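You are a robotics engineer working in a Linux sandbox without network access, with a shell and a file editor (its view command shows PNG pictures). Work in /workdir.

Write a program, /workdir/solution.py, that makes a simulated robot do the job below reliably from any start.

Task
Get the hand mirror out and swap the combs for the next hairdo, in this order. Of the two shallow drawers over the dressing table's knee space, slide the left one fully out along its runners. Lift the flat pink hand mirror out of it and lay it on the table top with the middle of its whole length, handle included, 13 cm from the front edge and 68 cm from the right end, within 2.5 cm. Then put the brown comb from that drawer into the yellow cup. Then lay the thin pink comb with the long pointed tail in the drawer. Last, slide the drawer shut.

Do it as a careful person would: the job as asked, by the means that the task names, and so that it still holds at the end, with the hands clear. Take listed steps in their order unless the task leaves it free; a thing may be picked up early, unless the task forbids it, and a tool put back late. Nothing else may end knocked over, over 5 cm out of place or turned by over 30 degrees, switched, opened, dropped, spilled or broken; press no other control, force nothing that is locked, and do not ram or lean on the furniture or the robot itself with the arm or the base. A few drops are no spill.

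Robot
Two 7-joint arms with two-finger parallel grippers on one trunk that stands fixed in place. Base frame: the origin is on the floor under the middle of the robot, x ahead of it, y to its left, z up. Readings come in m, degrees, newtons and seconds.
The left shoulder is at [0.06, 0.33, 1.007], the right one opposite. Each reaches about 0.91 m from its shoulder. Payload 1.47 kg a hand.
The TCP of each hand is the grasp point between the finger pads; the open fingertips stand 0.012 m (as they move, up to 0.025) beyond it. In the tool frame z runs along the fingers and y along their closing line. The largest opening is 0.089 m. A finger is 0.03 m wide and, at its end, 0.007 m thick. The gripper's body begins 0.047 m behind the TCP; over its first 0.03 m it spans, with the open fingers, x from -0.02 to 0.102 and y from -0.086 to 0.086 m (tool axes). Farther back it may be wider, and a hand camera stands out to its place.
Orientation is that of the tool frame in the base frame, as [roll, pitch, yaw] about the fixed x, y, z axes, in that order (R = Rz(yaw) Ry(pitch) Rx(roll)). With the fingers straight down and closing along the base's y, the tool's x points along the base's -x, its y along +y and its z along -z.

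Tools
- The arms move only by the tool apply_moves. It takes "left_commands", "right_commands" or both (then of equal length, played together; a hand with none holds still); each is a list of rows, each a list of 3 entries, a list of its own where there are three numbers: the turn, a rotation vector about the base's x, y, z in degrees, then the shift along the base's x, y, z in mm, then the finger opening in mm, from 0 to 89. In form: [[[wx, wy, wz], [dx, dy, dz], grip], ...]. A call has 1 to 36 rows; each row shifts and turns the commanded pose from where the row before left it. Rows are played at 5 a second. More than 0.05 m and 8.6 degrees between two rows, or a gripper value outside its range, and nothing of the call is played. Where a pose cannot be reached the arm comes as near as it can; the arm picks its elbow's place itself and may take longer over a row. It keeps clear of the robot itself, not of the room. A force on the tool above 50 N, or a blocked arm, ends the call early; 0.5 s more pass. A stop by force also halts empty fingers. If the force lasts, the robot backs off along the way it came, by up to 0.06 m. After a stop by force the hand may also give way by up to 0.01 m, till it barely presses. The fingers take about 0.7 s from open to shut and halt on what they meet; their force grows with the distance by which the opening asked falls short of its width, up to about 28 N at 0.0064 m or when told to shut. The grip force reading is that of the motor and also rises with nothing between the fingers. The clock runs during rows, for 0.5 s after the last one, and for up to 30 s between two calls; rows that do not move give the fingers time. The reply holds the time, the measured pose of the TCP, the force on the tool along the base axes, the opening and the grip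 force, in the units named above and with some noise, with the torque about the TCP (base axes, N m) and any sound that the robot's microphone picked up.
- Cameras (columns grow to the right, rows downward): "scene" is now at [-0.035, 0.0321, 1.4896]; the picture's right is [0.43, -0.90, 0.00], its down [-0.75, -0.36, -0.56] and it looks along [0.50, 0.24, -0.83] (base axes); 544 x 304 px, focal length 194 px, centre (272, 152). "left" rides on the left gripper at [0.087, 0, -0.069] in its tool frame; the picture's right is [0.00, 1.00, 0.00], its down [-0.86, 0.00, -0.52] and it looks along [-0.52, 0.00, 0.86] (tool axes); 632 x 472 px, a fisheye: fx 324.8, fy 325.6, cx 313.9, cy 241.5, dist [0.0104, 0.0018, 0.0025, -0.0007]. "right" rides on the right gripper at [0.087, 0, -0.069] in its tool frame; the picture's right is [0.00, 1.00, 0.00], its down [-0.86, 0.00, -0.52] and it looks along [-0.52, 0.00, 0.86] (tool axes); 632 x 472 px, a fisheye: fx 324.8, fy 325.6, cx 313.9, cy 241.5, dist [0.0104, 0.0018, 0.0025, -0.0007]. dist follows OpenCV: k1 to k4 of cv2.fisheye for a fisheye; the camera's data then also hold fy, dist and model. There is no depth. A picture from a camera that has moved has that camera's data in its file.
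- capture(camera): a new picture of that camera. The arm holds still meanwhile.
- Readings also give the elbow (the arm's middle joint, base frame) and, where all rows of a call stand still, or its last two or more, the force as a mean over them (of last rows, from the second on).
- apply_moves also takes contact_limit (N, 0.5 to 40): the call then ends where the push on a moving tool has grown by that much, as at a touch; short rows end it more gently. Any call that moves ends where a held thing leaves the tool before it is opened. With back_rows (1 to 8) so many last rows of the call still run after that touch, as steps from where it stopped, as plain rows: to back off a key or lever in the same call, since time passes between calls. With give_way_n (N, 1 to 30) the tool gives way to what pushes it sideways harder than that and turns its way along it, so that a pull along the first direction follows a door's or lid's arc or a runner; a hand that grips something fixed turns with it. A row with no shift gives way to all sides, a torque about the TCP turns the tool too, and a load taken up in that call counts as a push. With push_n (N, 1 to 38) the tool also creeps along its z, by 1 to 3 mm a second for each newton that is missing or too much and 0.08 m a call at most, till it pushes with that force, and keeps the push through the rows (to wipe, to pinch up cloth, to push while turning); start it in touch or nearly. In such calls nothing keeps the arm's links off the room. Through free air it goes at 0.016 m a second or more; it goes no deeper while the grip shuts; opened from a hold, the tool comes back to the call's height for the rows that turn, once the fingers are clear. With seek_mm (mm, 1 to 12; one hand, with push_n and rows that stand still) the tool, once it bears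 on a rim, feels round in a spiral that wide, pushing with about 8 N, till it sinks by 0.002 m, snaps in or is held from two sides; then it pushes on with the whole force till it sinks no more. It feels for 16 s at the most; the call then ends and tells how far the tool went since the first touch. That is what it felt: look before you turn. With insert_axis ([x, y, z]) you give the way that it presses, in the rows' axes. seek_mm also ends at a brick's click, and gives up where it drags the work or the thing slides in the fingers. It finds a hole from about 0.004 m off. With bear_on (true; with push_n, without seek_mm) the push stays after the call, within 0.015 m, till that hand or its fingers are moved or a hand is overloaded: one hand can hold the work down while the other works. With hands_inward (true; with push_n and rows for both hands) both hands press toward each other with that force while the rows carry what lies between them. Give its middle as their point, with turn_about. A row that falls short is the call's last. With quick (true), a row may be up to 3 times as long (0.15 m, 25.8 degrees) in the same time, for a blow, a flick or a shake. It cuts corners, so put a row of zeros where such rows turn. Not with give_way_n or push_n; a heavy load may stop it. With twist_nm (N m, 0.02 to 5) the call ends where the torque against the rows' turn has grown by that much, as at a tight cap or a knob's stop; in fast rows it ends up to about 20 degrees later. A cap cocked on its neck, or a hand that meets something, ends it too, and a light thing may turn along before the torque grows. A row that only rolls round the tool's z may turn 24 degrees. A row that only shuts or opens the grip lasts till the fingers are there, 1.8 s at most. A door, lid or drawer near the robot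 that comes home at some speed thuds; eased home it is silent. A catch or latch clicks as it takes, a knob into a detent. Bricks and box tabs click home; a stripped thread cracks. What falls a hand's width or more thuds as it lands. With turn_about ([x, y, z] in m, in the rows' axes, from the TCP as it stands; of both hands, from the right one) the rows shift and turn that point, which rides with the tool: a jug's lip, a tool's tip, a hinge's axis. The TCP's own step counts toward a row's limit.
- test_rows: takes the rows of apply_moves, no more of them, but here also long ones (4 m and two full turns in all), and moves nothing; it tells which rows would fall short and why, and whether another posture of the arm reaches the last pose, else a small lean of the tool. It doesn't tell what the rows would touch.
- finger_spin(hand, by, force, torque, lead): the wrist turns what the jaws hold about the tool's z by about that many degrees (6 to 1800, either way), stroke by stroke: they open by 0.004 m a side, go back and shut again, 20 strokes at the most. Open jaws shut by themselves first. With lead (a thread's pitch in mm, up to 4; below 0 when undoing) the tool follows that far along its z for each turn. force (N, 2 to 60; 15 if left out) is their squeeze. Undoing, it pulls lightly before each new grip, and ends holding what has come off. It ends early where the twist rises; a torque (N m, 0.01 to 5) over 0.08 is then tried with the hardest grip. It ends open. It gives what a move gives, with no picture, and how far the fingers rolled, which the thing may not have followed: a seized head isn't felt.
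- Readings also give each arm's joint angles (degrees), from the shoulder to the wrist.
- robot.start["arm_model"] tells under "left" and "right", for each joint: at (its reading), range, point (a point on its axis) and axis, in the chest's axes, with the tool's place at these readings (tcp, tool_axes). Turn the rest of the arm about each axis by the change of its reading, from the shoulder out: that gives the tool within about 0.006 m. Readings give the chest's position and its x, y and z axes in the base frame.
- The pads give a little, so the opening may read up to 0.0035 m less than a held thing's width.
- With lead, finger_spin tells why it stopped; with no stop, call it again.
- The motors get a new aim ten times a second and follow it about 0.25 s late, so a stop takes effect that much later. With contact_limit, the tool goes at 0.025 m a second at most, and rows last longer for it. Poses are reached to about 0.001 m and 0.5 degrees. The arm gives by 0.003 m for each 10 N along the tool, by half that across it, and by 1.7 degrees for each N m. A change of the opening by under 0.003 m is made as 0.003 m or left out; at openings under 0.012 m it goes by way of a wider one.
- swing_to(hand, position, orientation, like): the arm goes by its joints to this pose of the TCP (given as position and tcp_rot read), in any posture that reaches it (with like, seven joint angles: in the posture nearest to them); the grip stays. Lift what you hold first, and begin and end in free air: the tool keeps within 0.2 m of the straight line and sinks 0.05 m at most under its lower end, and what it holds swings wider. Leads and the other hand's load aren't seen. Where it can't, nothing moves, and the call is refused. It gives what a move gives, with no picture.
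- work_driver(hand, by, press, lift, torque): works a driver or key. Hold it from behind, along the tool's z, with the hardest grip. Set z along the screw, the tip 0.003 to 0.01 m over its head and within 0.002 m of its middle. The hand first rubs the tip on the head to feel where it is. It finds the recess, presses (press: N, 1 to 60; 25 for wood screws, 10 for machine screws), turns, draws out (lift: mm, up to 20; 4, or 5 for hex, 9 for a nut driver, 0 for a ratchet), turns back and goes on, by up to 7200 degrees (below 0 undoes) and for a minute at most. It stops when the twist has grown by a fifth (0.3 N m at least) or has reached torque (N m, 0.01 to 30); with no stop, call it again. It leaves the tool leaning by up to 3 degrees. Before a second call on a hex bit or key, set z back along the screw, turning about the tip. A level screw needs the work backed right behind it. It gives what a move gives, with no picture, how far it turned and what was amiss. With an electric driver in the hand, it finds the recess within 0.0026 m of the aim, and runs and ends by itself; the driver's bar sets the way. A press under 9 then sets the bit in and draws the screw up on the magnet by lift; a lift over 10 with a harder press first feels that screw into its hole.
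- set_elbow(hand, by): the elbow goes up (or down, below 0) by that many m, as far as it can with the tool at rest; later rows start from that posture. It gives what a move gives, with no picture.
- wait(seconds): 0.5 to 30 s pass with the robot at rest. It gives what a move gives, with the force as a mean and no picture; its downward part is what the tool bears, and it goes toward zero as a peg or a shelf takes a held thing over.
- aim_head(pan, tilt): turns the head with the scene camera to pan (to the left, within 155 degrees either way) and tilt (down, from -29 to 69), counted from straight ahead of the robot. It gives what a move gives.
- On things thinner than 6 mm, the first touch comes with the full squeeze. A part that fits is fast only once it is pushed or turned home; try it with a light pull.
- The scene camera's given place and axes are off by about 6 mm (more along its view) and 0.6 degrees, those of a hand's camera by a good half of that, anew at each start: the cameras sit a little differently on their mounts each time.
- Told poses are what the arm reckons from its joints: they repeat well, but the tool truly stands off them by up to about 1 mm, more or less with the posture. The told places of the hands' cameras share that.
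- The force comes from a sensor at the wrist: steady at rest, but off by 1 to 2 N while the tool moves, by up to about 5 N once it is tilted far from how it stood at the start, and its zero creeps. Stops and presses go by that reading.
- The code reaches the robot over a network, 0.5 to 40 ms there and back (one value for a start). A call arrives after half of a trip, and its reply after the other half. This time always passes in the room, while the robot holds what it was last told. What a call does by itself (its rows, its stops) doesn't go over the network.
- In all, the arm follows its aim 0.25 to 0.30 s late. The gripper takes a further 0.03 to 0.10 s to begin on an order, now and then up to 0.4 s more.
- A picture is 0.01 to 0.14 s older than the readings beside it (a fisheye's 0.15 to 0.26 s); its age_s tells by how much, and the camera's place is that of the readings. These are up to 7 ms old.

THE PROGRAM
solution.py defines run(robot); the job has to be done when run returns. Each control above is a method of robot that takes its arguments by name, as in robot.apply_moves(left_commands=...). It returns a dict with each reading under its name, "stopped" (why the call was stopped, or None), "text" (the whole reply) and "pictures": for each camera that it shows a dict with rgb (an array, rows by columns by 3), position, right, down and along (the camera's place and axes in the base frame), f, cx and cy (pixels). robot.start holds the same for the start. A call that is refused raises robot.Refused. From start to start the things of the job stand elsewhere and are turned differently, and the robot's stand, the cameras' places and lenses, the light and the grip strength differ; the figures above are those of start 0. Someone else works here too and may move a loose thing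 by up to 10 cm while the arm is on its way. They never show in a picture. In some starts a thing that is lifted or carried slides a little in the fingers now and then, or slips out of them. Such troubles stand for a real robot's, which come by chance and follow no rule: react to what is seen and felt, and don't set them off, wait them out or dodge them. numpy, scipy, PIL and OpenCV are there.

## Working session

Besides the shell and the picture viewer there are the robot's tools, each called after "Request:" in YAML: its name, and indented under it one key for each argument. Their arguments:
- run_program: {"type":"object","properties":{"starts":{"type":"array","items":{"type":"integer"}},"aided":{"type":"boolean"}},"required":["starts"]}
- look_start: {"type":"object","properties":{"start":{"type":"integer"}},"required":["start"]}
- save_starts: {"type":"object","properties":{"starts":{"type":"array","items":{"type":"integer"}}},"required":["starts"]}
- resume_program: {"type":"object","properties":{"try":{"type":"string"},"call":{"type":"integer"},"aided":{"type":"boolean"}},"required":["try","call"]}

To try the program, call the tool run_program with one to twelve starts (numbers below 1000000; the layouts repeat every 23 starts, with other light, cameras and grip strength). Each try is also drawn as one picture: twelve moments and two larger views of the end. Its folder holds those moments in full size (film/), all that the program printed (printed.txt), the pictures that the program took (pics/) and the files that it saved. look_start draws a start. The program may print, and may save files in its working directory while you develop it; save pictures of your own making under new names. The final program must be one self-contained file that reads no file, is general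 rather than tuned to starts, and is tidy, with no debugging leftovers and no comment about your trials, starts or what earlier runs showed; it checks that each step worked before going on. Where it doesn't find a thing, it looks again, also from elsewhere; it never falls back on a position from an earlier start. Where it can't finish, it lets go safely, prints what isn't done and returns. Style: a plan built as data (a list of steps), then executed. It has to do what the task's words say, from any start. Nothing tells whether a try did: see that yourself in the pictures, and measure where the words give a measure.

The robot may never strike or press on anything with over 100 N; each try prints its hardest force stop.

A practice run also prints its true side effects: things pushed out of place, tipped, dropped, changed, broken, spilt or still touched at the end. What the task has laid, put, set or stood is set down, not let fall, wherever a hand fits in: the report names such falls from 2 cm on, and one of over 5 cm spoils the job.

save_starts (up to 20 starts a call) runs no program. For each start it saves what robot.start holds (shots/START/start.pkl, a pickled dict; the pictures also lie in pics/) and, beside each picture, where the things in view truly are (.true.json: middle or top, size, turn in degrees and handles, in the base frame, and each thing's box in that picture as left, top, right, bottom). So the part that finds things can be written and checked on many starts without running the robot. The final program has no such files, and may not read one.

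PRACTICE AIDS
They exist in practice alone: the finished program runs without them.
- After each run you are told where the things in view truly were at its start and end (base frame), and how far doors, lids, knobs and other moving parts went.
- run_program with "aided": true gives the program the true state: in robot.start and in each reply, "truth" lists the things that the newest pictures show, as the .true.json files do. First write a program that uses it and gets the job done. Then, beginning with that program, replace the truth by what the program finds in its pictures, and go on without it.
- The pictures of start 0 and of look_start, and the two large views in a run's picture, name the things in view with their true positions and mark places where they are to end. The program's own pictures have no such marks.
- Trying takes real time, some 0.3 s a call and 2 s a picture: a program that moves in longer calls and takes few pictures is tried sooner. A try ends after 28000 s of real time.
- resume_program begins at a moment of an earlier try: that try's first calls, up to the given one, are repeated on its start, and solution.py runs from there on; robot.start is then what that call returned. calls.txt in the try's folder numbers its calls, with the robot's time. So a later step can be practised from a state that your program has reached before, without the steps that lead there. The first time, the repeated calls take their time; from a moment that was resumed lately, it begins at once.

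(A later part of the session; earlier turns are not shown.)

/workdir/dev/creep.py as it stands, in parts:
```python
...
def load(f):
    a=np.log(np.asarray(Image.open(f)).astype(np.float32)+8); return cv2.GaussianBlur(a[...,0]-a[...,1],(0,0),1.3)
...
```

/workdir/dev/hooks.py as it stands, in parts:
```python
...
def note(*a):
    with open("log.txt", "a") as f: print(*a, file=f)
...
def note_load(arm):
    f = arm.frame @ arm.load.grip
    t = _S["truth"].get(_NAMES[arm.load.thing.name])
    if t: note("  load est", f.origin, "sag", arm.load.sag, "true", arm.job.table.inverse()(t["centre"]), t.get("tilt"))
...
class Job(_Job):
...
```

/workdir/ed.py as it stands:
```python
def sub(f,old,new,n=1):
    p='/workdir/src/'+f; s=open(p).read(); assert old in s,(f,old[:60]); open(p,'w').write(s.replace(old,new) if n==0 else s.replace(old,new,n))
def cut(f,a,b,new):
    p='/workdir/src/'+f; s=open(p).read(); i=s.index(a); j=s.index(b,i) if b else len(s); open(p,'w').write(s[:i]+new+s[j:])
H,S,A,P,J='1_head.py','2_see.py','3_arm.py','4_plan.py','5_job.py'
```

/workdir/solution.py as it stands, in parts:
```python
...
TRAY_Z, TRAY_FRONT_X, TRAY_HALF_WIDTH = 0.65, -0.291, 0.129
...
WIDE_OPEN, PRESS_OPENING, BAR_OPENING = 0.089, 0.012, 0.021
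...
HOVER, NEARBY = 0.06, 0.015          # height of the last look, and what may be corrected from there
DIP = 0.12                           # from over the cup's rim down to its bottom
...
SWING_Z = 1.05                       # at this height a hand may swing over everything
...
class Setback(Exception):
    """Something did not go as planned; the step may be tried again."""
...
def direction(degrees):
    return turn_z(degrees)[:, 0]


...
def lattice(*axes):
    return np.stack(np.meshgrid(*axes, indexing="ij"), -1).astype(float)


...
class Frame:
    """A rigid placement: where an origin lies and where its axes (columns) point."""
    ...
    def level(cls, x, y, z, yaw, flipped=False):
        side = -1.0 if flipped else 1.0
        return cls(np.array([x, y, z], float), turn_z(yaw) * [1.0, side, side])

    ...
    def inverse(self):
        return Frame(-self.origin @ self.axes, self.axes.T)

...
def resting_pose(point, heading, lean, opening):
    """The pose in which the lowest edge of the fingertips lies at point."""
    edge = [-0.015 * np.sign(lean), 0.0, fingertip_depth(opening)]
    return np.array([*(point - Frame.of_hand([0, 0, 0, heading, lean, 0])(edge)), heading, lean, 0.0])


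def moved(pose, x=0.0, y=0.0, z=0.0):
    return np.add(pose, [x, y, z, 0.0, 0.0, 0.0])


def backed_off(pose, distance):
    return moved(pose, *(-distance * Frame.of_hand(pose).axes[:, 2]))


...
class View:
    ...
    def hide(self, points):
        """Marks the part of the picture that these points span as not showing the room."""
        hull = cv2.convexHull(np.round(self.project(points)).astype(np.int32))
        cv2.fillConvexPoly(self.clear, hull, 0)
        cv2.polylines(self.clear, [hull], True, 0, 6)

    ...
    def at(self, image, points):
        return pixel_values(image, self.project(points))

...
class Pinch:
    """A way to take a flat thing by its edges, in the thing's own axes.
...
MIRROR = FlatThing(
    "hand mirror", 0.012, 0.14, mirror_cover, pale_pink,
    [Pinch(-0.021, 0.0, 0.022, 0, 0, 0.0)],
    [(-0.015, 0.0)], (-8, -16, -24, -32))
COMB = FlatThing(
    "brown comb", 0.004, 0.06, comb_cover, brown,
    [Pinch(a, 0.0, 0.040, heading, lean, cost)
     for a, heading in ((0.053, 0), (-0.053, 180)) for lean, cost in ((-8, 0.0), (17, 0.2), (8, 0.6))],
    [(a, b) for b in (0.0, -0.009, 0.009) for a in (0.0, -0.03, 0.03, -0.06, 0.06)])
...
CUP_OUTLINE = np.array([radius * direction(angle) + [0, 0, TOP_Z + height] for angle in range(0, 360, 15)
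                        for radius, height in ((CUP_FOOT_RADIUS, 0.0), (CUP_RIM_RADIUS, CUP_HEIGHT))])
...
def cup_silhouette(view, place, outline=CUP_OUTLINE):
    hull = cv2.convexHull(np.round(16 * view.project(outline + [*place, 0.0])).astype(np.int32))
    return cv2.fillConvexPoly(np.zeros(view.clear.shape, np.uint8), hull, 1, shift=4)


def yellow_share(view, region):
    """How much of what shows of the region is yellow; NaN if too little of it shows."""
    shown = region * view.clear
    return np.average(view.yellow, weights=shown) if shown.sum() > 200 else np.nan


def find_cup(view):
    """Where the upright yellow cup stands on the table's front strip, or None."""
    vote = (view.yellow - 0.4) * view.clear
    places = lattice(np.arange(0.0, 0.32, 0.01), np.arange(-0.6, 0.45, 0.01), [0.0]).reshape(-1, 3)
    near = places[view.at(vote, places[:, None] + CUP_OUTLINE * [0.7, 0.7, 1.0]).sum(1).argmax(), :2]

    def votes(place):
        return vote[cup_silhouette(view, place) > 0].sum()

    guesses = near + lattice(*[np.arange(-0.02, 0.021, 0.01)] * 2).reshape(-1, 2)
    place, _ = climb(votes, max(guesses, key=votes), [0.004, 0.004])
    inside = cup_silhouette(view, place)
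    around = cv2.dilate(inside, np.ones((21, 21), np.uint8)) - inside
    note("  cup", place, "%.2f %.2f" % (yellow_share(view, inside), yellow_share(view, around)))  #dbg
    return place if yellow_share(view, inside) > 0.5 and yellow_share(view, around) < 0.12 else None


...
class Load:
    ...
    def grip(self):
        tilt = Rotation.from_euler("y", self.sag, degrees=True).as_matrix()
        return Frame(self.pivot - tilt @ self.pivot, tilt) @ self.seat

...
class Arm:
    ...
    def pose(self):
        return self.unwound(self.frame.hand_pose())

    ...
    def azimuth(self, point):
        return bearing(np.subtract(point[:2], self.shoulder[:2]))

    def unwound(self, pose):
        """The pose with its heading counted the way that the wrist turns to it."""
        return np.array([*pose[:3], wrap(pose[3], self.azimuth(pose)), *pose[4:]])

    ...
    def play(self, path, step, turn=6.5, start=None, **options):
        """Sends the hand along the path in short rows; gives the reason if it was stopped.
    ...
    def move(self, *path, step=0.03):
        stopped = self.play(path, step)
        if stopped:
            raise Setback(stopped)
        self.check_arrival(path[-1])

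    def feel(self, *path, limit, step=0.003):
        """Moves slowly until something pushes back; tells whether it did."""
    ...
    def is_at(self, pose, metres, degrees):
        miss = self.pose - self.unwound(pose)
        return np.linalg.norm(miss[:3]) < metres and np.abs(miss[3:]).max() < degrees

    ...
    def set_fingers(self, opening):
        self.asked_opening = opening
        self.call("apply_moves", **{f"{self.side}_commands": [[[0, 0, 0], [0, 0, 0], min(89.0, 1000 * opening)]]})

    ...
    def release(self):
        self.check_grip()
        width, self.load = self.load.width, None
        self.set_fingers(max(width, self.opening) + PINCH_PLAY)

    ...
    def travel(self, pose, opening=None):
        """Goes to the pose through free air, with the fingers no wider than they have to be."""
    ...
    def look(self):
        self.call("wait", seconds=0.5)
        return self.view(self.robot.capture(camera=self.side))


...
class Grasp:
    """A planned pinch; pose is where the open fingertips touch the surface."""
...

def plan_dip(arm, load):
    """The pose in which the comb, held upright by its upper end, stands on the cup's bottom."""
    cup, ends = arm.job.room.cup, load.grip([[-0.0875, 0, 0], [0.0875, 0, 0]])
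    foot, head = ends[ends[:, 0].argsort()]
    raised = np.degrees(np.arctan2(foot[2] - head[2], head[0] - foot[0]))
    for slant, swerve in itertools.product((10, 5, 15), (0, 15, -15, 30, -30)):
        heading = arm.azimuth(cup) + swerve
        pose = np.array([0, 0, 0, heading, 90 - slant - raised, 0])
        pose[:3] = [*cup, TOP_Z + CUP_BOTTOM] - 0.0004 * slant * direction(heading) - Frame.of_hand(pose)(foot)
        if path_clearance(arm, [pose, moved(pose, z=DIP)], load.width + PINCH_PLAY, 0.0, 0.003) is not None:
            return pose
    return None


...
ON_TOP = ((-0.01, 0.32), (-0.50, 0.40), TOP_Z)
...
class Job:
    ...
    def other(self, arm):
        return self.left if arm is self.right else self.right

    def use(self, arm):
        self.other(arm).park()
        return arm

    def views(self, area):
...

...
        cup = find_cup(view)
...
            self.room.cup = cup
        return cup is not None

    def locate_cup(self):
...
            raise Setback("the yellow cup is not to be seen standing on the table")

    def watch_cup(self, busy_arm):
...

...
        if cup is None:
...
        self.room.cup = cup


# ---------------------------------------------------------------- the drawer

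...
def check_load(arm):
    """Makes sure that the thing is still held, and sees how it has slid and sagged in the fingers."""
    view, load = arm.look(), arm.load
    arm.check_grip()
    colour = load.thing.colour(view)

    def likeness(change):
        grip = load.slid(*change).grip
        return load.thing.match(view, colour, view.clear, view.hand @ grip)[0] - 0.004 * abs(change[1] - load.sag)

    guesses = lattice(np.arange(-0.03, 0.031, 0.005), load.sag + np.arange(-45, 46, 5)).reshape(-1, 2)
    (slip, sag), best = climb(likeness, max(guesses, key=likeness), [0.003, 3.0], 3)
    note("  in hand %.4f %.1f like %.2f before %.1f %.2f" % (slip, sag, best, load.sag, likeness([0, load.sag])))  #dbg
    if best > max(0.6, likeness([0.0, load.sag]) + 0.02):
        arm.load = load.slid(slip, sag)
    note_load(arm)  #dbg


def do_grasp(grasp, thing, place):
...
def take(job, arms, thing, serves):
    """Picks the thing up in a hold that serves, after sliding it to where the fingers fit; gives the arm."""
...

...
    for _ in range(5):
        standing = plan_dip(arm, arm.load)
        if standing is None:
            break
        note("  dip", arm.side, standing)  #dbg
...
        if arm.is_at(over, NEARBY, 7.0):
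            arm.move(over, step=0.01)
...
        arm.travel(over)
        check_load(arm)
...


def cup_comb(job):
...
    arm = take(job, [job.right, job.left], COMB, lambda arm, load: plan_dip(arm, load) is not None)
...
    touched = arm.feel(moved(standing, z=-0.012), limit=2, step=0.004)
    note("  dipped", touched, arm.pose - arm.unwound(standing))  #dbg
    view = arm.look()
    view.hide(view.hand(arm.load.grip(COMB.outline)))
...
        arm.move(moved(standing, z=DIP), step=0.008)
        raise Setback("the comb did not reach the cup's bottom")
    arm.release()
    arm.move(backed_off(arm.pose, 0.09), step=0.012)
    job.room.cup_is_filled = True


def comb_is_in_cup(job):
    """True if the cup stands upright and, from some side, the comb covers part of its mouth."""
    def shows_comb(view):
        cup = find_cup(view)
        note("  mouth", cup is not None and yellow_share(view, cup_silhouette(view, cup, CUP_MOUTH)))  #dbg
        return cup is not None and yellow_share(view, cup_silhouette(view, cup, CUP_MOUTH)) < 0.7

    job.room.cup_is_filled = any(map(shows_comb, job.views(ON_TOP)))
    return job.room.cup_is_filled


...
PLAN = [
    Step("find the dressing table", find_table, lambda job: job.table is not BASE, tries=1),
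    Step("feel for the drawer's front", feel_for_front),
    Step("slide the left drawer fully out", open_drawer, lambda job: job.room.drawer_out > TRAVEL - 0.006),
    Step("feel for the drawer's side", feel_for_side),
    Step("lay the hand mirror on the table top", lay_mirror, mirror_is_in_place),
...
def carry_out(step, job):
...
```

View /workdir/pics/a.png

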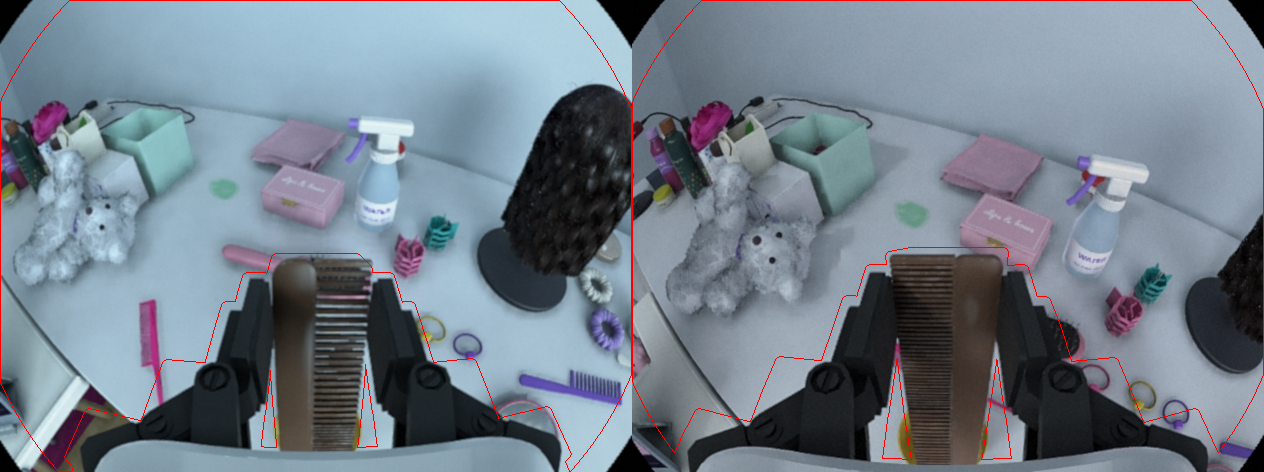

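```bash
cd /workdir && cat > e_tmp.py <<'E'
from ed import *
cut(P,"def sighting(","def plan_dip","")
sub(P,"[pose, moved(pose, z=DIP), sighting(pose)]","[pose, moved(pose, z=DIP)]")
cut(J,"    def locate_cup(self):","# ---------------------------------------------------------------- the drawer",'''    def spot_cup(self, view):
        """Tells whether the cup shows in a view from afar, which is good enough to notice that it has been moved."""
        cup = find_cup(view)
        if cup is not None and (self.room.cup is None or np.linalg.norm(cup - self.room.cup) > NEARBY):
            self.room.cup = cup
        return cup is not None

    def locate_cup(self):
        if not any(map(self.spot_cup, self.views(ON_TOP))):
            raise Setback("the yellow cup is not to be seen standing on the table")

    def watch_cup(self, busy_arm):
        self.spot_cup(self.other(busy_arm).look())

    def measure_cup(self):
        """Finds the cup's exact place by a look from close over it."""
        self.locate_cup()
        arm = self.use(min(self.arms, key=lambda arm: abs(arm.azimuth(self.room.cup))))
        heading = arm.azimuth(self.room.cup)
        arm.travel(moved([*self.room.cup, SWING_Z, heading, 35, 0], *-0.1 * direction(heading)), WIDE_OPEN)
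        cup = find_cup(arm.look())
        if cup is None:
            raise Setback("the yellow cup is no longer where it was seen")
        self.room.cup = cup


''')
cut(J,"def cup_comb(job):","def comb_is_in_cup",'''def bring_over_cup(arm):
    """Carries the comb upright over the cup; gives the pose in which it will stand in it."""
    for _ in range(5):
        standing = plan_dip(arm, arm.load)
        if standing is None:
            break
        note("  dip", arm.side, standing)  #dbg
        over = moved(standing, z=DIP)
        if arm.is_at(over, NEARBY, 7.0):
            arm.move(over, step=0.01)
            return standing
        arm.travel(over)
        check_load(arm)
        arm.job.watch_cup(arm)
    raise Setback("the comb cannot be brought over the cup")


def cup_comb(job):
    job.measure_cup()
    arm = take(job, [job.right, job.left], COMB, lambda arm, load: plan_dip(arm, load) is not None)
    standing = bring_over_cup(arm)
    touched = arm.feel(moved(standing, z=-0.012), limit=2, step=0.004)
    note("  dipped", touched, arm.pose - arm.unwound(standing))  #dbg
    view = arm.look()
    view.hide(view.hand(arm.load.grip(COMB.outline)))
    cup_is_around = yellow_share(view, cup_silhouette(view, job.room.cup)) > 0.5
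    note("  yellow beside the comb", yellow_share(view, cup_silhouette(view, job.room.cup)), (cup_silhouette(view, job.room.cup) * view.clear).sum())  #dbg
    if not (touched and arm.pose[2] < standing[2] + 0.018 and cup_is_around):
        arm.move(moved(standing, z=DIP), step=0.008)
        raise Setback("the comb did not reach the cup's bottom")
    arm.release()
    arm.move(backed_off(arm.pose, 0.09), step=0.012)
    job.room.cup_is_filled = True


''')
cut(S,"def find_cup","    def votes",'''def find_cup(view):
    """Where the upright yellow cup stands on the table's front strip, or None."""
    vote = (view.yellow - 0.4) * view.clear
    places = lattice(np.arange(0.0, 0.32, 0.01), np.arange(-0.6, 0.45, 0.01), [0.0]).reshape(-1, 3)
    near = places[view.at(vote, places[:, None] + CUP_OUTLINE * [0.7, 0.7, 1.0]).sum(1).argmax(), :2]

''')
sub(J,"    view.hide(view.hand(arm.load.grip(load.thing.outline)))\n    note_load(arm)  #dbg\n    return view\n","    note_load(arm)  #dbg\n")
E
python3 e_tmp.py && rm e_tmp.py
cat > dev/exp_mirror.py <<'E'

def _run(robot):
    job = Job(robot)
    for step in PLAN[:4]: carry_out(step, job)
    arm = job.right; MIRROR.lift = 0.06
    def true():
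        t = {t["name"]: t for t in job.readings["truth"]}["hand mirror"]
        return job.table.inverse()(t["centre"]), t["yaw"], t["tilt"]
    take(job, [arm], MIRROR, lambda a, l: True)
    arm.move(np.array([-0.15, 0.021, 0.735, -90, 0, 0]), step=0.01)
    def drop():
        arm.play([np.array([*arm.pose[:2], 0.677, *arm.pose[3:]])], 0.008); arm.load = None; arm.set_fingers(0.04); arm.move(moved(arm.pose, z=0.03))
    drop(); arm.look()
    for a, lean in TRIALS:
        c, yaw, _ = true(); place = Frame.level(*c[:2], 0.656, yaw - job.table.yaw)
        pinch = Pinch(a, 0, 0.022, 0, lean, 0)
        g = Grasp(arm, resting_pose([*place([a + 0.015 * -np.sign(lean), 0, 0])[:2], TRAY_Z], place.yaw, lean, 0.04), 0.04, pinch)
        try:
            do_grasp(g, MIRROR, place); out = [arm.opening, true()[2]]
            p = arm.pose
            for step in (0.01, 0.02, 0.04):
                arm.play([moved(p, z=0.04), p, moved(p, z=0.04), p], step); out.append(true()[2])
            arm.move(np.array([-0.15, -a, p[2], -90, lean, 0]), step=0.005)
            print(a, lean, *out, end=" | ")
        except Setback as e: print(a, lean, str(e)[:50], end=" | ")
        drop()
E
(cat src/*.py dev/hooks.py dev/exp_mirror.py; echo 'TRIALS=[(round(float(a),4),0) for a in np.arange(-0.011,-0.0351,-0.002)]+[(-0.045,0),(-0.06,0)]+[(a,l) for l in (10,-10) for a in (-0.015,-0.019,-0.023)]') > solution.py && python3 -m py_compile solution.py && echo ok
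```

```text
ok
```

```bash
cd /workdir && cat dev/exp_mirror.py && wc -l src/*.py && cat build.sh
```

```text
def _run(robot):
    job = Job(robot)
    for step in PLAN[:4]: carry_out(step, job)
    arm = job.right; MIRROR.lift = 0.06
    def true():
        t = {t["name"]: t for t in job.readings["truth"]}["hand mirror"]
        return job.table.inverse()(t["centre"]), t["yaw"], t["tilt"]
    take(job, [arm], MIRROR, lambda a, l: True)
    arm.move(np.array([-0.15, 0.021, 0.735, -90, 0, 0]), step=0.01)
    def drop():
        arm.play([np.array([*arm.pose[:2], 0.677, *arm.pose[3:]])], 0.008); arm.load = None; arm.set_fingers(0.04); arm.move(moved(arm.pose, z=0.03))
    drop(); arm.look()
    for a, lean in TRIALS:
        c, yaw, _ = true(); place = Frame.level(*c[:2], 0.656, yaw - job.table.yaw)
        pinch = Pinch(a, 0, 0.022, 0, lean, 0)
        g = Grasp(arm, resting_pose([*place([a + 0.015 * -np.sign(lean), 0, 0])[:2], TRAY_Z], place.yaw, lean, 0.04), 0.04, pinch)
        try:
            do_grasp(g, MIRROR, place); out = [arm.opening, true()[2]]
            p = arm.pose
            for step in (0.01, 0.02, 0.04):
                arm.play([moved(p, z=0.04), p, moved(p, z=0.04), p], step); out.append(true()[2])
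            arm.move(np.array([-0.15, -a, p[2], -90, lean, 0]), step=0.005)
            print(a, lean, *out, end=" | ")
        except Setback as e: print(a, lean, str(e)[:50], end=" | ")
        drop()
  191 src/1_head.py
  308 src/2_see.py
  246 src/3_arm.py
  216 src/4_plan.py
  438 src/5_job.py
 1399 total
#!/bin/bash
cd /workdir
if [ "$1" = final ]; then cat src/*.py | grep -v '#dbg$' > solution.py; else cat src/*.py dev/hooks.py > solution.py; fi
python3 -m py_compile solution.py && rm -rf __pycache__ && wc -l solution.py
```

```bash
cd /workdir && cat src/5_job.py
```

```text
# ---------------------------------------------------------------- the job's state and its searches

IN_DRAWER = ((TRAY_FRONT_X, 0.10), (-0.12, 0.12), TRAY_Z)
ON_TOP = ((-0.01, 0.32), (-0.50, 0.40), TOP_Z)

# From where to look over an area: an arm, and its pose (None for its parking pose).
VIEWPOINTS = {
    IN_DRAWER: [("right", [-0.168, 0.0, 0.88, 180, 0, 0]),
                ("right", [-0.190, 0.0, 0.80, 170, 0, 0]),
                ("right", [-0.200, 0.0, 0.88, 0, 20, 0])],
    ON_TOP: [("left", None), ("right", None),
             ("left", [0.08, 0.12, SWING_Z, 0, 35, 0]), ("right", [0.06, -0.18, SWING_Z, 0, 35, 0])],
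}

# Where to lay things: x, y, the surface's height and the turn, the best first.
MIRROR_SPOTS = [(*MIRROR_GOAL, TOP_Z, yaw) for yaw in (-60, -90, -30, 0, 30, 60, 90, -120, 120)]
DRAWER_SPOTS = [(x, 0.0, TRAY_Z, yaw)
                for x, yaws in ((-0.125, (90, -90)), (-0.145, (60, -60, 120, -120)), (-0.167, (30, -30, 150, -150, 0, 180)))
                for yaw in yaws]


class Job:
    """What is known about the table, the room and the arms."""

    def __init__(self, robot):
        self.robot, self.readings = robot, robot.start
        self.table = BASE
        self.room = Room()
        self.whereabouts = {MIRROR: IN_DRAWER, COMB: IN_DRAWER, TAIL_COMB: ON_TOP}
        self.set_down, self.pinches_tried = set(), Counter()
        self.arms = self.left, self.right = Arm(self, "left"), Arm(self, "right")

    def other(self, arm):
        return self.left if arm is self.right else self.right

    def use(self, arm):
        self.other(arm).park()
        return arm

    def views(self, area):
        for side, pose in VIEWPOINTS[area]:
            arm = self.use(getattr(self, side))
            if pose is None:
                arm.park()
            else:
                arm.travel(np.array(pose, float), WIDE_OPEN)
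            yield arm.look()

    def locate(self, thing):
        """Looks for a thing where it is likely to be, from one place after another, then elsewhere."""
        for area in sorted(VIEWPOINTS, key=lambda area: area != self.whereabouts[thing]):
            for view in self.views(area):
                place = find_lying(view, thing, *area)
                if place is not None:
                    self.whereabouts[thing] = area
                    return place
        raise Setback(f"the {thing.name} is not to be seen")

    def locate_again(self, arm, thing, place):
        """Looks from where the arm is whether the thing is still there; searches if it is not."""
        around = [(middle - 0.03, middle + 0.03) for middle in place.origin[:2]]
        return find_lying(arm.look(), thing, *around, surface_under(thing, place), 0.55) or self.locate(thing)

    def spot_cup(self, view):
        """Tells whether the cup shows in a view from afar, which is good enough to notice that it has been moved."""
        cup = find_cup(view)
        if cup is not None and (self.room.cup is None or np.linalg.norm(cup - self.room.cup) > NEARBY):
            self.room.cup = cup
        return cup is not None

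    def locate_cup(self):
        if not any(map(self.spot_cup, self.views(ON_TOP))):
            raise Setback("the yellow cup is not to be seen standing on the table")

    def watch_cup(self, busy_arm):
        self.spot_cup(self.other(busy_arm).look())

    def measure_cup(self):
        """Finds the cup's exact place by a look from close over it."""
        self.locate_cup()
        arm = self.use(min(self.arms, key=lambda arm: abs(arm.azimuth(self.room.cup))))
        heading = arm.azimuth(self.room.cup)
        arm.travel(moved([*self.room.cup, SWING_Z, heading, 35, 0], *-0.1 * direction(heading)), WIDE_OPEN)
        cup = find_cup(arm.look())
        if cup is None:
            raise Setback("the yellow cup is no longer where it was seen")
        self.room.cup = cup


# ---------------------------------------------------------------- the drawer

def bar_pose(out, roll):
    return backed_off(np.array([BAR_X - out, 0.0, BAR_Z, 90, 0, roll]), BAR_DEPTH)


def table_views(job):
    yield [arm.view(job.robot.start) for arm in job.arms]
    for x, y, heading in ((0.33, 0.18, 170), (0.28, 0.30, 150)):
        for arm in job.arms:
            arm.swing(np.array([x, y * arm.outward, SWING_Z, -heading * arm.outward, 0, 0]))
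        yield [arm.look() for arm in job.arms]


def find_table(job):
    for views in table_views(job):
        table, share = fit_table(views, (0.45, 0.85), (-0.15, 0.35), (-10, 10))
        note("  table", table.origin, table.yaw, share)  #dbg
        if share > 0.25:
            job.table = table
            return


def touch_table(job, point, way, roll):
    """Feels along way for a point of the table with the fingertips, and corrects the table's place by it."""
    arm = job.use(job.right)
    touching = backed_off(np.array([*point, 90, 0, roll]), fingertip_depth(PRESS_OPENING))
    short_of_it = moved(touching, *-0.035 * way)
    arm.travel(short_of_it, PRESS_OPENING)
    if not arm.feel(moved(touching, *0.02 * way), limit=4):
        raise Setback("the drawer is not where it was seen")
    outside = arm.opening / 2 + 0.007
    corners = arm.frame(lattice([-0.015, 0.015], [-outside, outside], [fingertip_depth(arm.opening)]))
    job.table = job.table @ BASE.shifted(way * ((corners - point) @ way).max())
    note("  table by touch", job.table.origin, job.table.yaw)  #dbg
    arm.move(moved(short_of_it, z=0.02))


def feel_for_front(job):
    job.left.park()
    job.locate_cup()
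    touch_table(job, [FRONT_X, 0.0, 0.715], direction(0), STEEP_ROLL)


def feel_for_side(job):
    touch_table(job, [-0.15, -TRAY_HALF_WIDTH, 0.695], direction(-90), 0)


def haul_drawer(job, roll, goal):
    """Takes the drawer by its bar and moves it to goal; at either end it is eased against its stop."""
    arm, room = job.use(job.right), job.room
    arm.travel(backed_off(bar_pose(room.drawer_out, roll), 0.05), BAR_OPENING)
    arm.move(backed_off(bar_pose(room.drawer_out, roll), 0.028))
    arm.feel(bar_pose(room.drawer_out, roll), limit=8)
    arm.set_fingers(0.0)
    aim = arm.pose

    def check_bar():
        if abs(arm.opening - BAR_WIDTH) > 0.004:
            raise Setback("the drawer's bar is not in the fingers")
        room.drawer_out = BAR_X - arm.frame([0, 0, BAR_DEPTH])[0]
        note("  drawer out", room.drawer_out)  #dbg

    def haul(beyond_goal, step, **options):
        target = moved(aim, x=room.drawer_out - goal - way * beyond_goal)
        stopped = arm.play([target], step, start=aim, **options)
        check_bar()
        return arm.pose if stopped else target

    check_bar()
    way, to_stop = np.sign(goal - room.drawer_out), goal in (0.0, TRAVEL)
    aim = haul(-0.010, 0.01, give_way_n=5)
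    for _ in range(3 if to_stop else 0):
        aim = haul(0.005, 0.002, contact_limit=12)
        if way * (goal - room.drawer_out) < 0.004:
            break
    arm.play([arm.pose], 0.004, start=aim)
    arm.set_fingers(BAR_OPENING)
    arm.move(backed_off(arm.pose, 0.05), step=0.015)
    if way * (goal - room.drawer_out) > 0.04:
        raise Setback("the drawer stopped short")


def open_drawer(job):
    if job.room.drawer_out < REGRIP_AT - 0.04:
        haul_drawer(job, STEEP_ROLL, REGRIP_AT)
    haul_drawer(job, SLIGHT_ROLL, TRAVEL)


def shut_drawer(job):
    if job.room.drawer_out > REGRIP_AT + 0.04:
        haul_drawer(job, SLIGHT_ROLL, REGRIP_AT)
    haul_drawer(job, STEEP_ROLL, 0.0)


# ---------------------------------------------------------------- taking and laying

def do_slide(slide):
    arm = slide.arm
    arm.move(slide.hover)
    if arm.feel(slide.poised, limit=5, step=0.005):
        raise Setback("something is in the way of the fingers")
    if not arm.feel(moved(slide.pose, z=-0.008), limit=3, step=0.0015):
        raise Setback("the fingers felt nothing to press on")
    arm.move(*slide.path_from(moved(arm.pose, z=-0.0015)), step=0.008)


def check_load(arm):
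    """Makes sure that the thing is still held, and sees how it has slid and sagged in the fingers."""
    view, load = arm.look(), arm.load
    arm.check_grip()
    colour = load.thing.colour(view)

    def likeness(change):
        grip = load.slid(*change).grip
        return load.thing.match(view, colour, view.clear, view.hand @ grip)[0] - 0.004 * abs(change[1] - load.sag)

    guesses = lattice(np.arange(-0.03, 0.031, 0.005), load.sag + np.arange(-45, 46, 5)).reshape(-1, 2)
    (slip, sag), best = climb(likeness, max(guesses, key=likeness), [0.003, 3.0], 3)
    note("  in hand %.4f %.1f like %.2f before %.1f %.2f" % (slip, sag, best, load.sag, likeness([0, load.sag])))  #dbg
    if best > max(0.6, likeness([0.0, load.sag]) + 0.02):
        arm.load = load.slid(slip, sag)
    note_load(arm)  #dbg


def do_grasp(grasp, thing, place):
    arm, pinch = grasp.arm, grasp.pinch
    arm.move(grasp.hover, moved(grasp.pose, z=0.035), step=0.015)
    touched = (arm.feel(moved(grasp.pose, z=0.006), limit=3, step=0.005)
               or arm.feel(moved(grasp.pose, z=-0.006), limit=3, step=0.0015))
    note("  touch", touched, arm.pose - arm.unwound(grasp.pose))  #dbg
    if not touched or arm.pose[2] > grasp.pose[2] + 0.003:
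        raise Setback(f"the fingers did not come down on both sides of the {thing.name}")
    arm.move(moved(arm.pose, z=fingertip_depth(pinch.width) - fingertip_depth(grasp.opening) - 0.0012))
    arm.set_fingers(0.0)
    if not max(0.002, pinch.width - 0.008) < arm.opening < pinch.width + 0.012:
        raise Setback(f"the {thing.name} is not between the fingers")
    arm.load = Load.pinched(thing, pinch, place)
    arm.job.set_down.discard(thing)
    arm.move(moved(arm.pose, z=thing.lift), step=0.01)
    arm.check_grip()


def take(job, arms, thing, serves):
    """Picks the thing up in a hold that serves, after sliding it to where the fingers fit; gives the arm."""
    holds = [(arm, pinch) for arm in arms for pinch in thing.pinches if serves(arm, Load.pinched(thing, pinch))]
    place, least = job.locate(thing), 0.011
    for _ in range(16):
        action = (cheapest(possible_grasps(holds, thing, place, least)) or plan_slide(job, holds, thing, place)
                  or cheapest(possible_grasps(holds, thing, place, 0.003)))
        if action is None:
            break
        arm = job.use(action.arm)
        note("  action", type(action).__name__, arm.side, action.pose, getattr(action, "pinch", None), getattr(action, "shift", None))  #dbg
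        if not arm.is_at(action.hover, NEARBY, 7.0) or abs(arm.asked_opening - action.opening) > 0.002:
            arm.travel(action.hover, action.opening)
            job.watch_cup(arm)
            place, least = job.locate_again(arm, thing, place), 0.005 if isinstance(action, Grasp) else 0.017
        elif isinstance(action, Slide):
            do_slide(action)
            place, least = place.shifted(action.shift), 0.011
        else:
            job.pinches_tried[thing, action.pinch.along] += 1
            do_grasp(action, thing, place)
            return arm
    raise Setback(f"the hands cannot get at the {thing.name}")


def can_lay(spots):
    return lambda arm, load: any(possible_layings(arm, load, spots))


def lay_down(arm, spots):
    """Carries the load to one of the spots, lowers it until it rests, and lets go."""
    thing = arm.load.thing
    for _ in range(4):
        laying = cheapest(possible_layings(arm, arm.load, spots))
        if laying is None:
            raise Setback(f"there is no room to lay the {thing.name} down")
        over, down = laying
        if arm.is_at(over, NEARBY, 7.0):
            break
        arm.travel(over)
        check_load(arm)
    arm.move(over, step=0.01)
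    touched = (arm.feel(moved(down, z=0.004), limit=6, step=0.004)
               or arm.play([moved(down, z=-0.008)], 0.0015, contact_limit=3))
    note("  laid", touched, down, arm.pose - arm.unwound(down), arm.opening)  #dbg
    if not touched or arm.pose[2] > down[2] + 0.012:
        raise Setback(f"the {thing.name} did not come to rest")
    arm.release()
    arm.job.set_down.add(thing)
    arm.move(moved(arm.pose, z=HOVER), step=0.015)


def lay_mirror(job):
    lay_down(take(job, [job.right], MIRROR, can_lay(MIRROR_SPOTS)), MIRROR_SPOTS)
    job.whereabouts[MIRROR] = ON_TOP


def mirror_is_in_place(job):
    job.right.park()
    place = job.locate_again(job.right, MIRROR, Frame.level(*MIRROR_GOAL, TOP_Z + MIRROR.thickness / 2, 0))
    return MIRROR in job.set_down and np.linalg.norm(place.origin[:2] - MIRROR_GOAL) < 0.018


def bring_over_cup(arm):
    """Carries the comb upright over the cup; gives the pose in which it will stand in it."""
    for _ in range(5):
        standing = plan_dip(arm, arm.load)
        if standing is None:
            break
        note("  dip", arm.side, standing)  #dbg
        over = moved(standing, z=DIP)
        if arm.is_at(over, NEARBY, 7.0):
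            arm.move(over, step=0.01)
            return standing
        arm.travel(over)
        check_load(arm)
        arm.job.watch_cup(arm)
    raise Setback("the comb cannot be brought over the cup")


def cup_comb(job):
    job.measure_cup()
    arm = take(job, [job.right, job.left], COMB, lambda arm, load: plan_dip(arm, load) is not None)
    standing = bring_over_cup(arm)
    touched = arm.feel(moved(standing, z=-0.012), limit=2, step=0.004)
    note("  dipped", touched, arm.pose - arm.unwound(standing))  #dbg
    view = arm.look()
    view.hide(view.hand(arm.load.grip(COMB.outline)))
    cup_is_around = yellow_share(view, cup_silhouette(view, job.room.cup)) > 0.5
    note("  yellow beside the comb", yellow_share(view, cup_silhouette(view, job.room.cup)), (cup_silhouette(view, job.room.cup) * view.clear).sum())  #dbg
    if not (touched and arm.pose[2] < standing[2] + 0.018 and cup_is_around):
        arm.move(moved(standing, z=DIP), step=0.008)
        raise Setback("the comb did not reach the cup's bottom")
    arm.release()
    arm.move(backed_off(arm.pose, 0.09), step=0.012)
    job.room.cup_is_filled = True


def comb_is_in_cup(job):
    """True if the cup stands upright and, from some side, the comb covers part of its mouth."""
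    def shows_comb(view):
        cup = find_cup(view)
        note("  mouth", cup is not None and yellow_share(view, cup_silhouette(view, cup, CUP_MOUTH)))  #dbg
        return cup is not None and yellow_share(view, cup_silhouette(view, cup, CUP_MOUTH)) < 0.7

    job.room.cup_is_filled = any(map(shows_comb, job.views(ON_TOP)))
    return job.room.cup_is_filled


def lay_tail_comb(job):
    job.locate_cup()
    lay_down(take(job, [job.left, job.right], TAIL_COMB, can_lay(DRAWER_SPOTS)), DRAWER_SPOTS)
    job.whereabouts[TAIL_COMB] = IN_DRAWER


def tail_comb_is_in_drawer(job):
    return TAIL_COMB in job.set_down and job.locate(TAIL_COMB).origin[2] < TOP_Z


def park_arms(job):
    for arm in job.arms:
        arm.park()


# ---------------------------------------------------------------- the plan

@dataclass(frozen=True)
class Step:
    """One part of the job. do raises Setback if it notices something amiss; is_done has the last word."""
    aim: str
    do: Callable
    is_done: Callable = None
    tries: int = 7


PLAN = [
    Step("find the dressing table", find_table, lambda job: job.table is not BASE, tries=1),
    Step("feel for the drawer's front", feel_for_front),
    Step("slide the left drawer fully out", open_drawer, lambda job: job.room.drawer_out > TRAVEL - 0.006),
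    Step("feel for the drawer's side", feel_for_side),
    Step("lay the hand mirror on the table top", lay_mirror, mirror_is_in_place),
    Step("put the brown comb into the yellow cup", cup_comb, comb_is_in_cup),
    Step("lay the tail comb in the drawer", lay_tail_comb, tail_comb_is_in_drawer),
    Step("slide the drawer shut", shut_drawer, lambda job: job.room.drawer_out < 0.005),
    Step("take the hands clear", park_arms),
]


def put_aside(arm):
    """Lays the load where it came from or in the drawer; failing that, on what is right under it."""
    try:
        if arm.job.room.hand_clearance(arm.pose, arm.opening, load=arm.load) < TIGHT:
            arm.move(moved(arm.pose, z=0.03), step=0.01)
        lay_down(arm, [arm.load.came_from] + DRAWER_SPOTS)
    except Setback:
        if arm.is_holding and arm.feel(moved(arm.pose, z=TRAY_Z - arm.pose[2]), limit=4, step=0.005):
            arm.release()
        raise


def let_go(job):
    """Sets down what a hand still holds, and gets the hands into free air."""
    if job.table is BASE:
        return
    job.right.call("wait", seconds=0.5)
    for arm in job.arms:
        if arm.is_holding:
            put_aside(arm)
        elif not arm.is_at(arm.parking, 0.03, 5.0):
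            arm.load = None
            if arm.asked_opening == 0.0:
                arm.set_fingers(arm.opening + 0.014)
            arm.play([backed_off(arm.pose, 0.04)], 0.012)
        arm.park()


def attempt(action, job, aim):
    """Runs an action or a check; tells whether it went through and found nothing amiss."""
    try:
        outcome = action(job)
    except (Setback, job.robot.Refused) as trouble:
        print(f"Trying to {aim}: {trouble}.")
        note("SETBACK", aim, trouble)  #dbg
        return False
    return outcome is None or bool(outcome)


def carry_out(step, job):
    for _ in range(step.tries):
        note("STEP", step.aim)  #dbg
        went_well = attempt(step.do, job, step.aim)
        if not went_well and not any(attempt(let_go, job, "let go") for _ in range(3)):
            return False
        if attempt(step.is_done, job, "check the outcome") if step.is_done else went_well:
            return True
    return False


def run(robot):
    job = Job(robot)
    for number, step in enumerate(PLAN):
        if not carry_out(step, job):
            attempt(let_go, job, "let go")
            print("Not done: " + "; ".join(rest.aim for rest in PLAN[number:]) + ".")
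            return
    print("The job is done.")
```

```bash
cd /workdir && tail -30 solution.py && ls runs | tail -5
```

```text
    t0 = _time.process_time()
    try: _run(_Proxy(robot))
    finally: note("cpu", _time.process_time() - t0)

def _run(robot):
    job = Job(robot)
    for step in PLAN[:4]: carry_out(step, job)
    arm = job.right; MIRROR.lift = 0.06
    def true():
        t = {t["name"]: t for t in job.readings["truth"]}["hand mirror"]
        return job.table.inverse()(t["centre"]), t["yaw"], t["tilt"]
    take(job, [arm], MIRROR, lambda a, l: True)
    arm.move(np.array([-0.15, 0.021, 0.735, -90, 0, 0]), step=0.01)
    def drop():
        arm.play([np.array([*arm.pose[:2], 0.677, *arm.pose[3:]])], 0.008); arm.load = None; arm.set_fingers(0.04); arm.move(moved(arm.pose, z=0.03))
    drop(); arm.look()
    for a, lean in TRIALS:
        c, yaw, _ = true(); place = Frame.level(*c[:2], 0.656, yaw - job.table.yaw)
        pinch = Pinch(a, 0, 0.022, 0, lean, 0)
        g = Grasp(arm, resting_pose([*place([a + 0.015 * -np.sign(lean), 0, 0])[:2], TRAY_Z], place.yaw, lean, 0.04), 0.04, pinch)
        try:
            do_grasp(g, MIRROR, place); out = [arm.opening, true()[2]]
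            p = arm.pose
            for step in (0.01, 0.02, 0.04):
                arm.play([moved(p, z=0.04), p, moved(p, z=0.04), p], step); out.append(true()[2])
            arm.move(np.array([-0.15, -a, p[2], -90, lean, 0]), step=0.005)
            print(a, lean, *out, end=" | ")
        except Setback as e: print(a, lean, str(e)[:50], end=" | ")
        drop()
TRIALS=[(round(float(a),4),0) for a in np.arange(-0.011,-0.0351,-0.002)]+[(-0.045,0),(-0.06,0)]+[(a,l) for l in (10,-10) for a in (-0.015,-0.019,-0.023)]
030_start17
030_start18
030_start19
030_start20
030_start4
```

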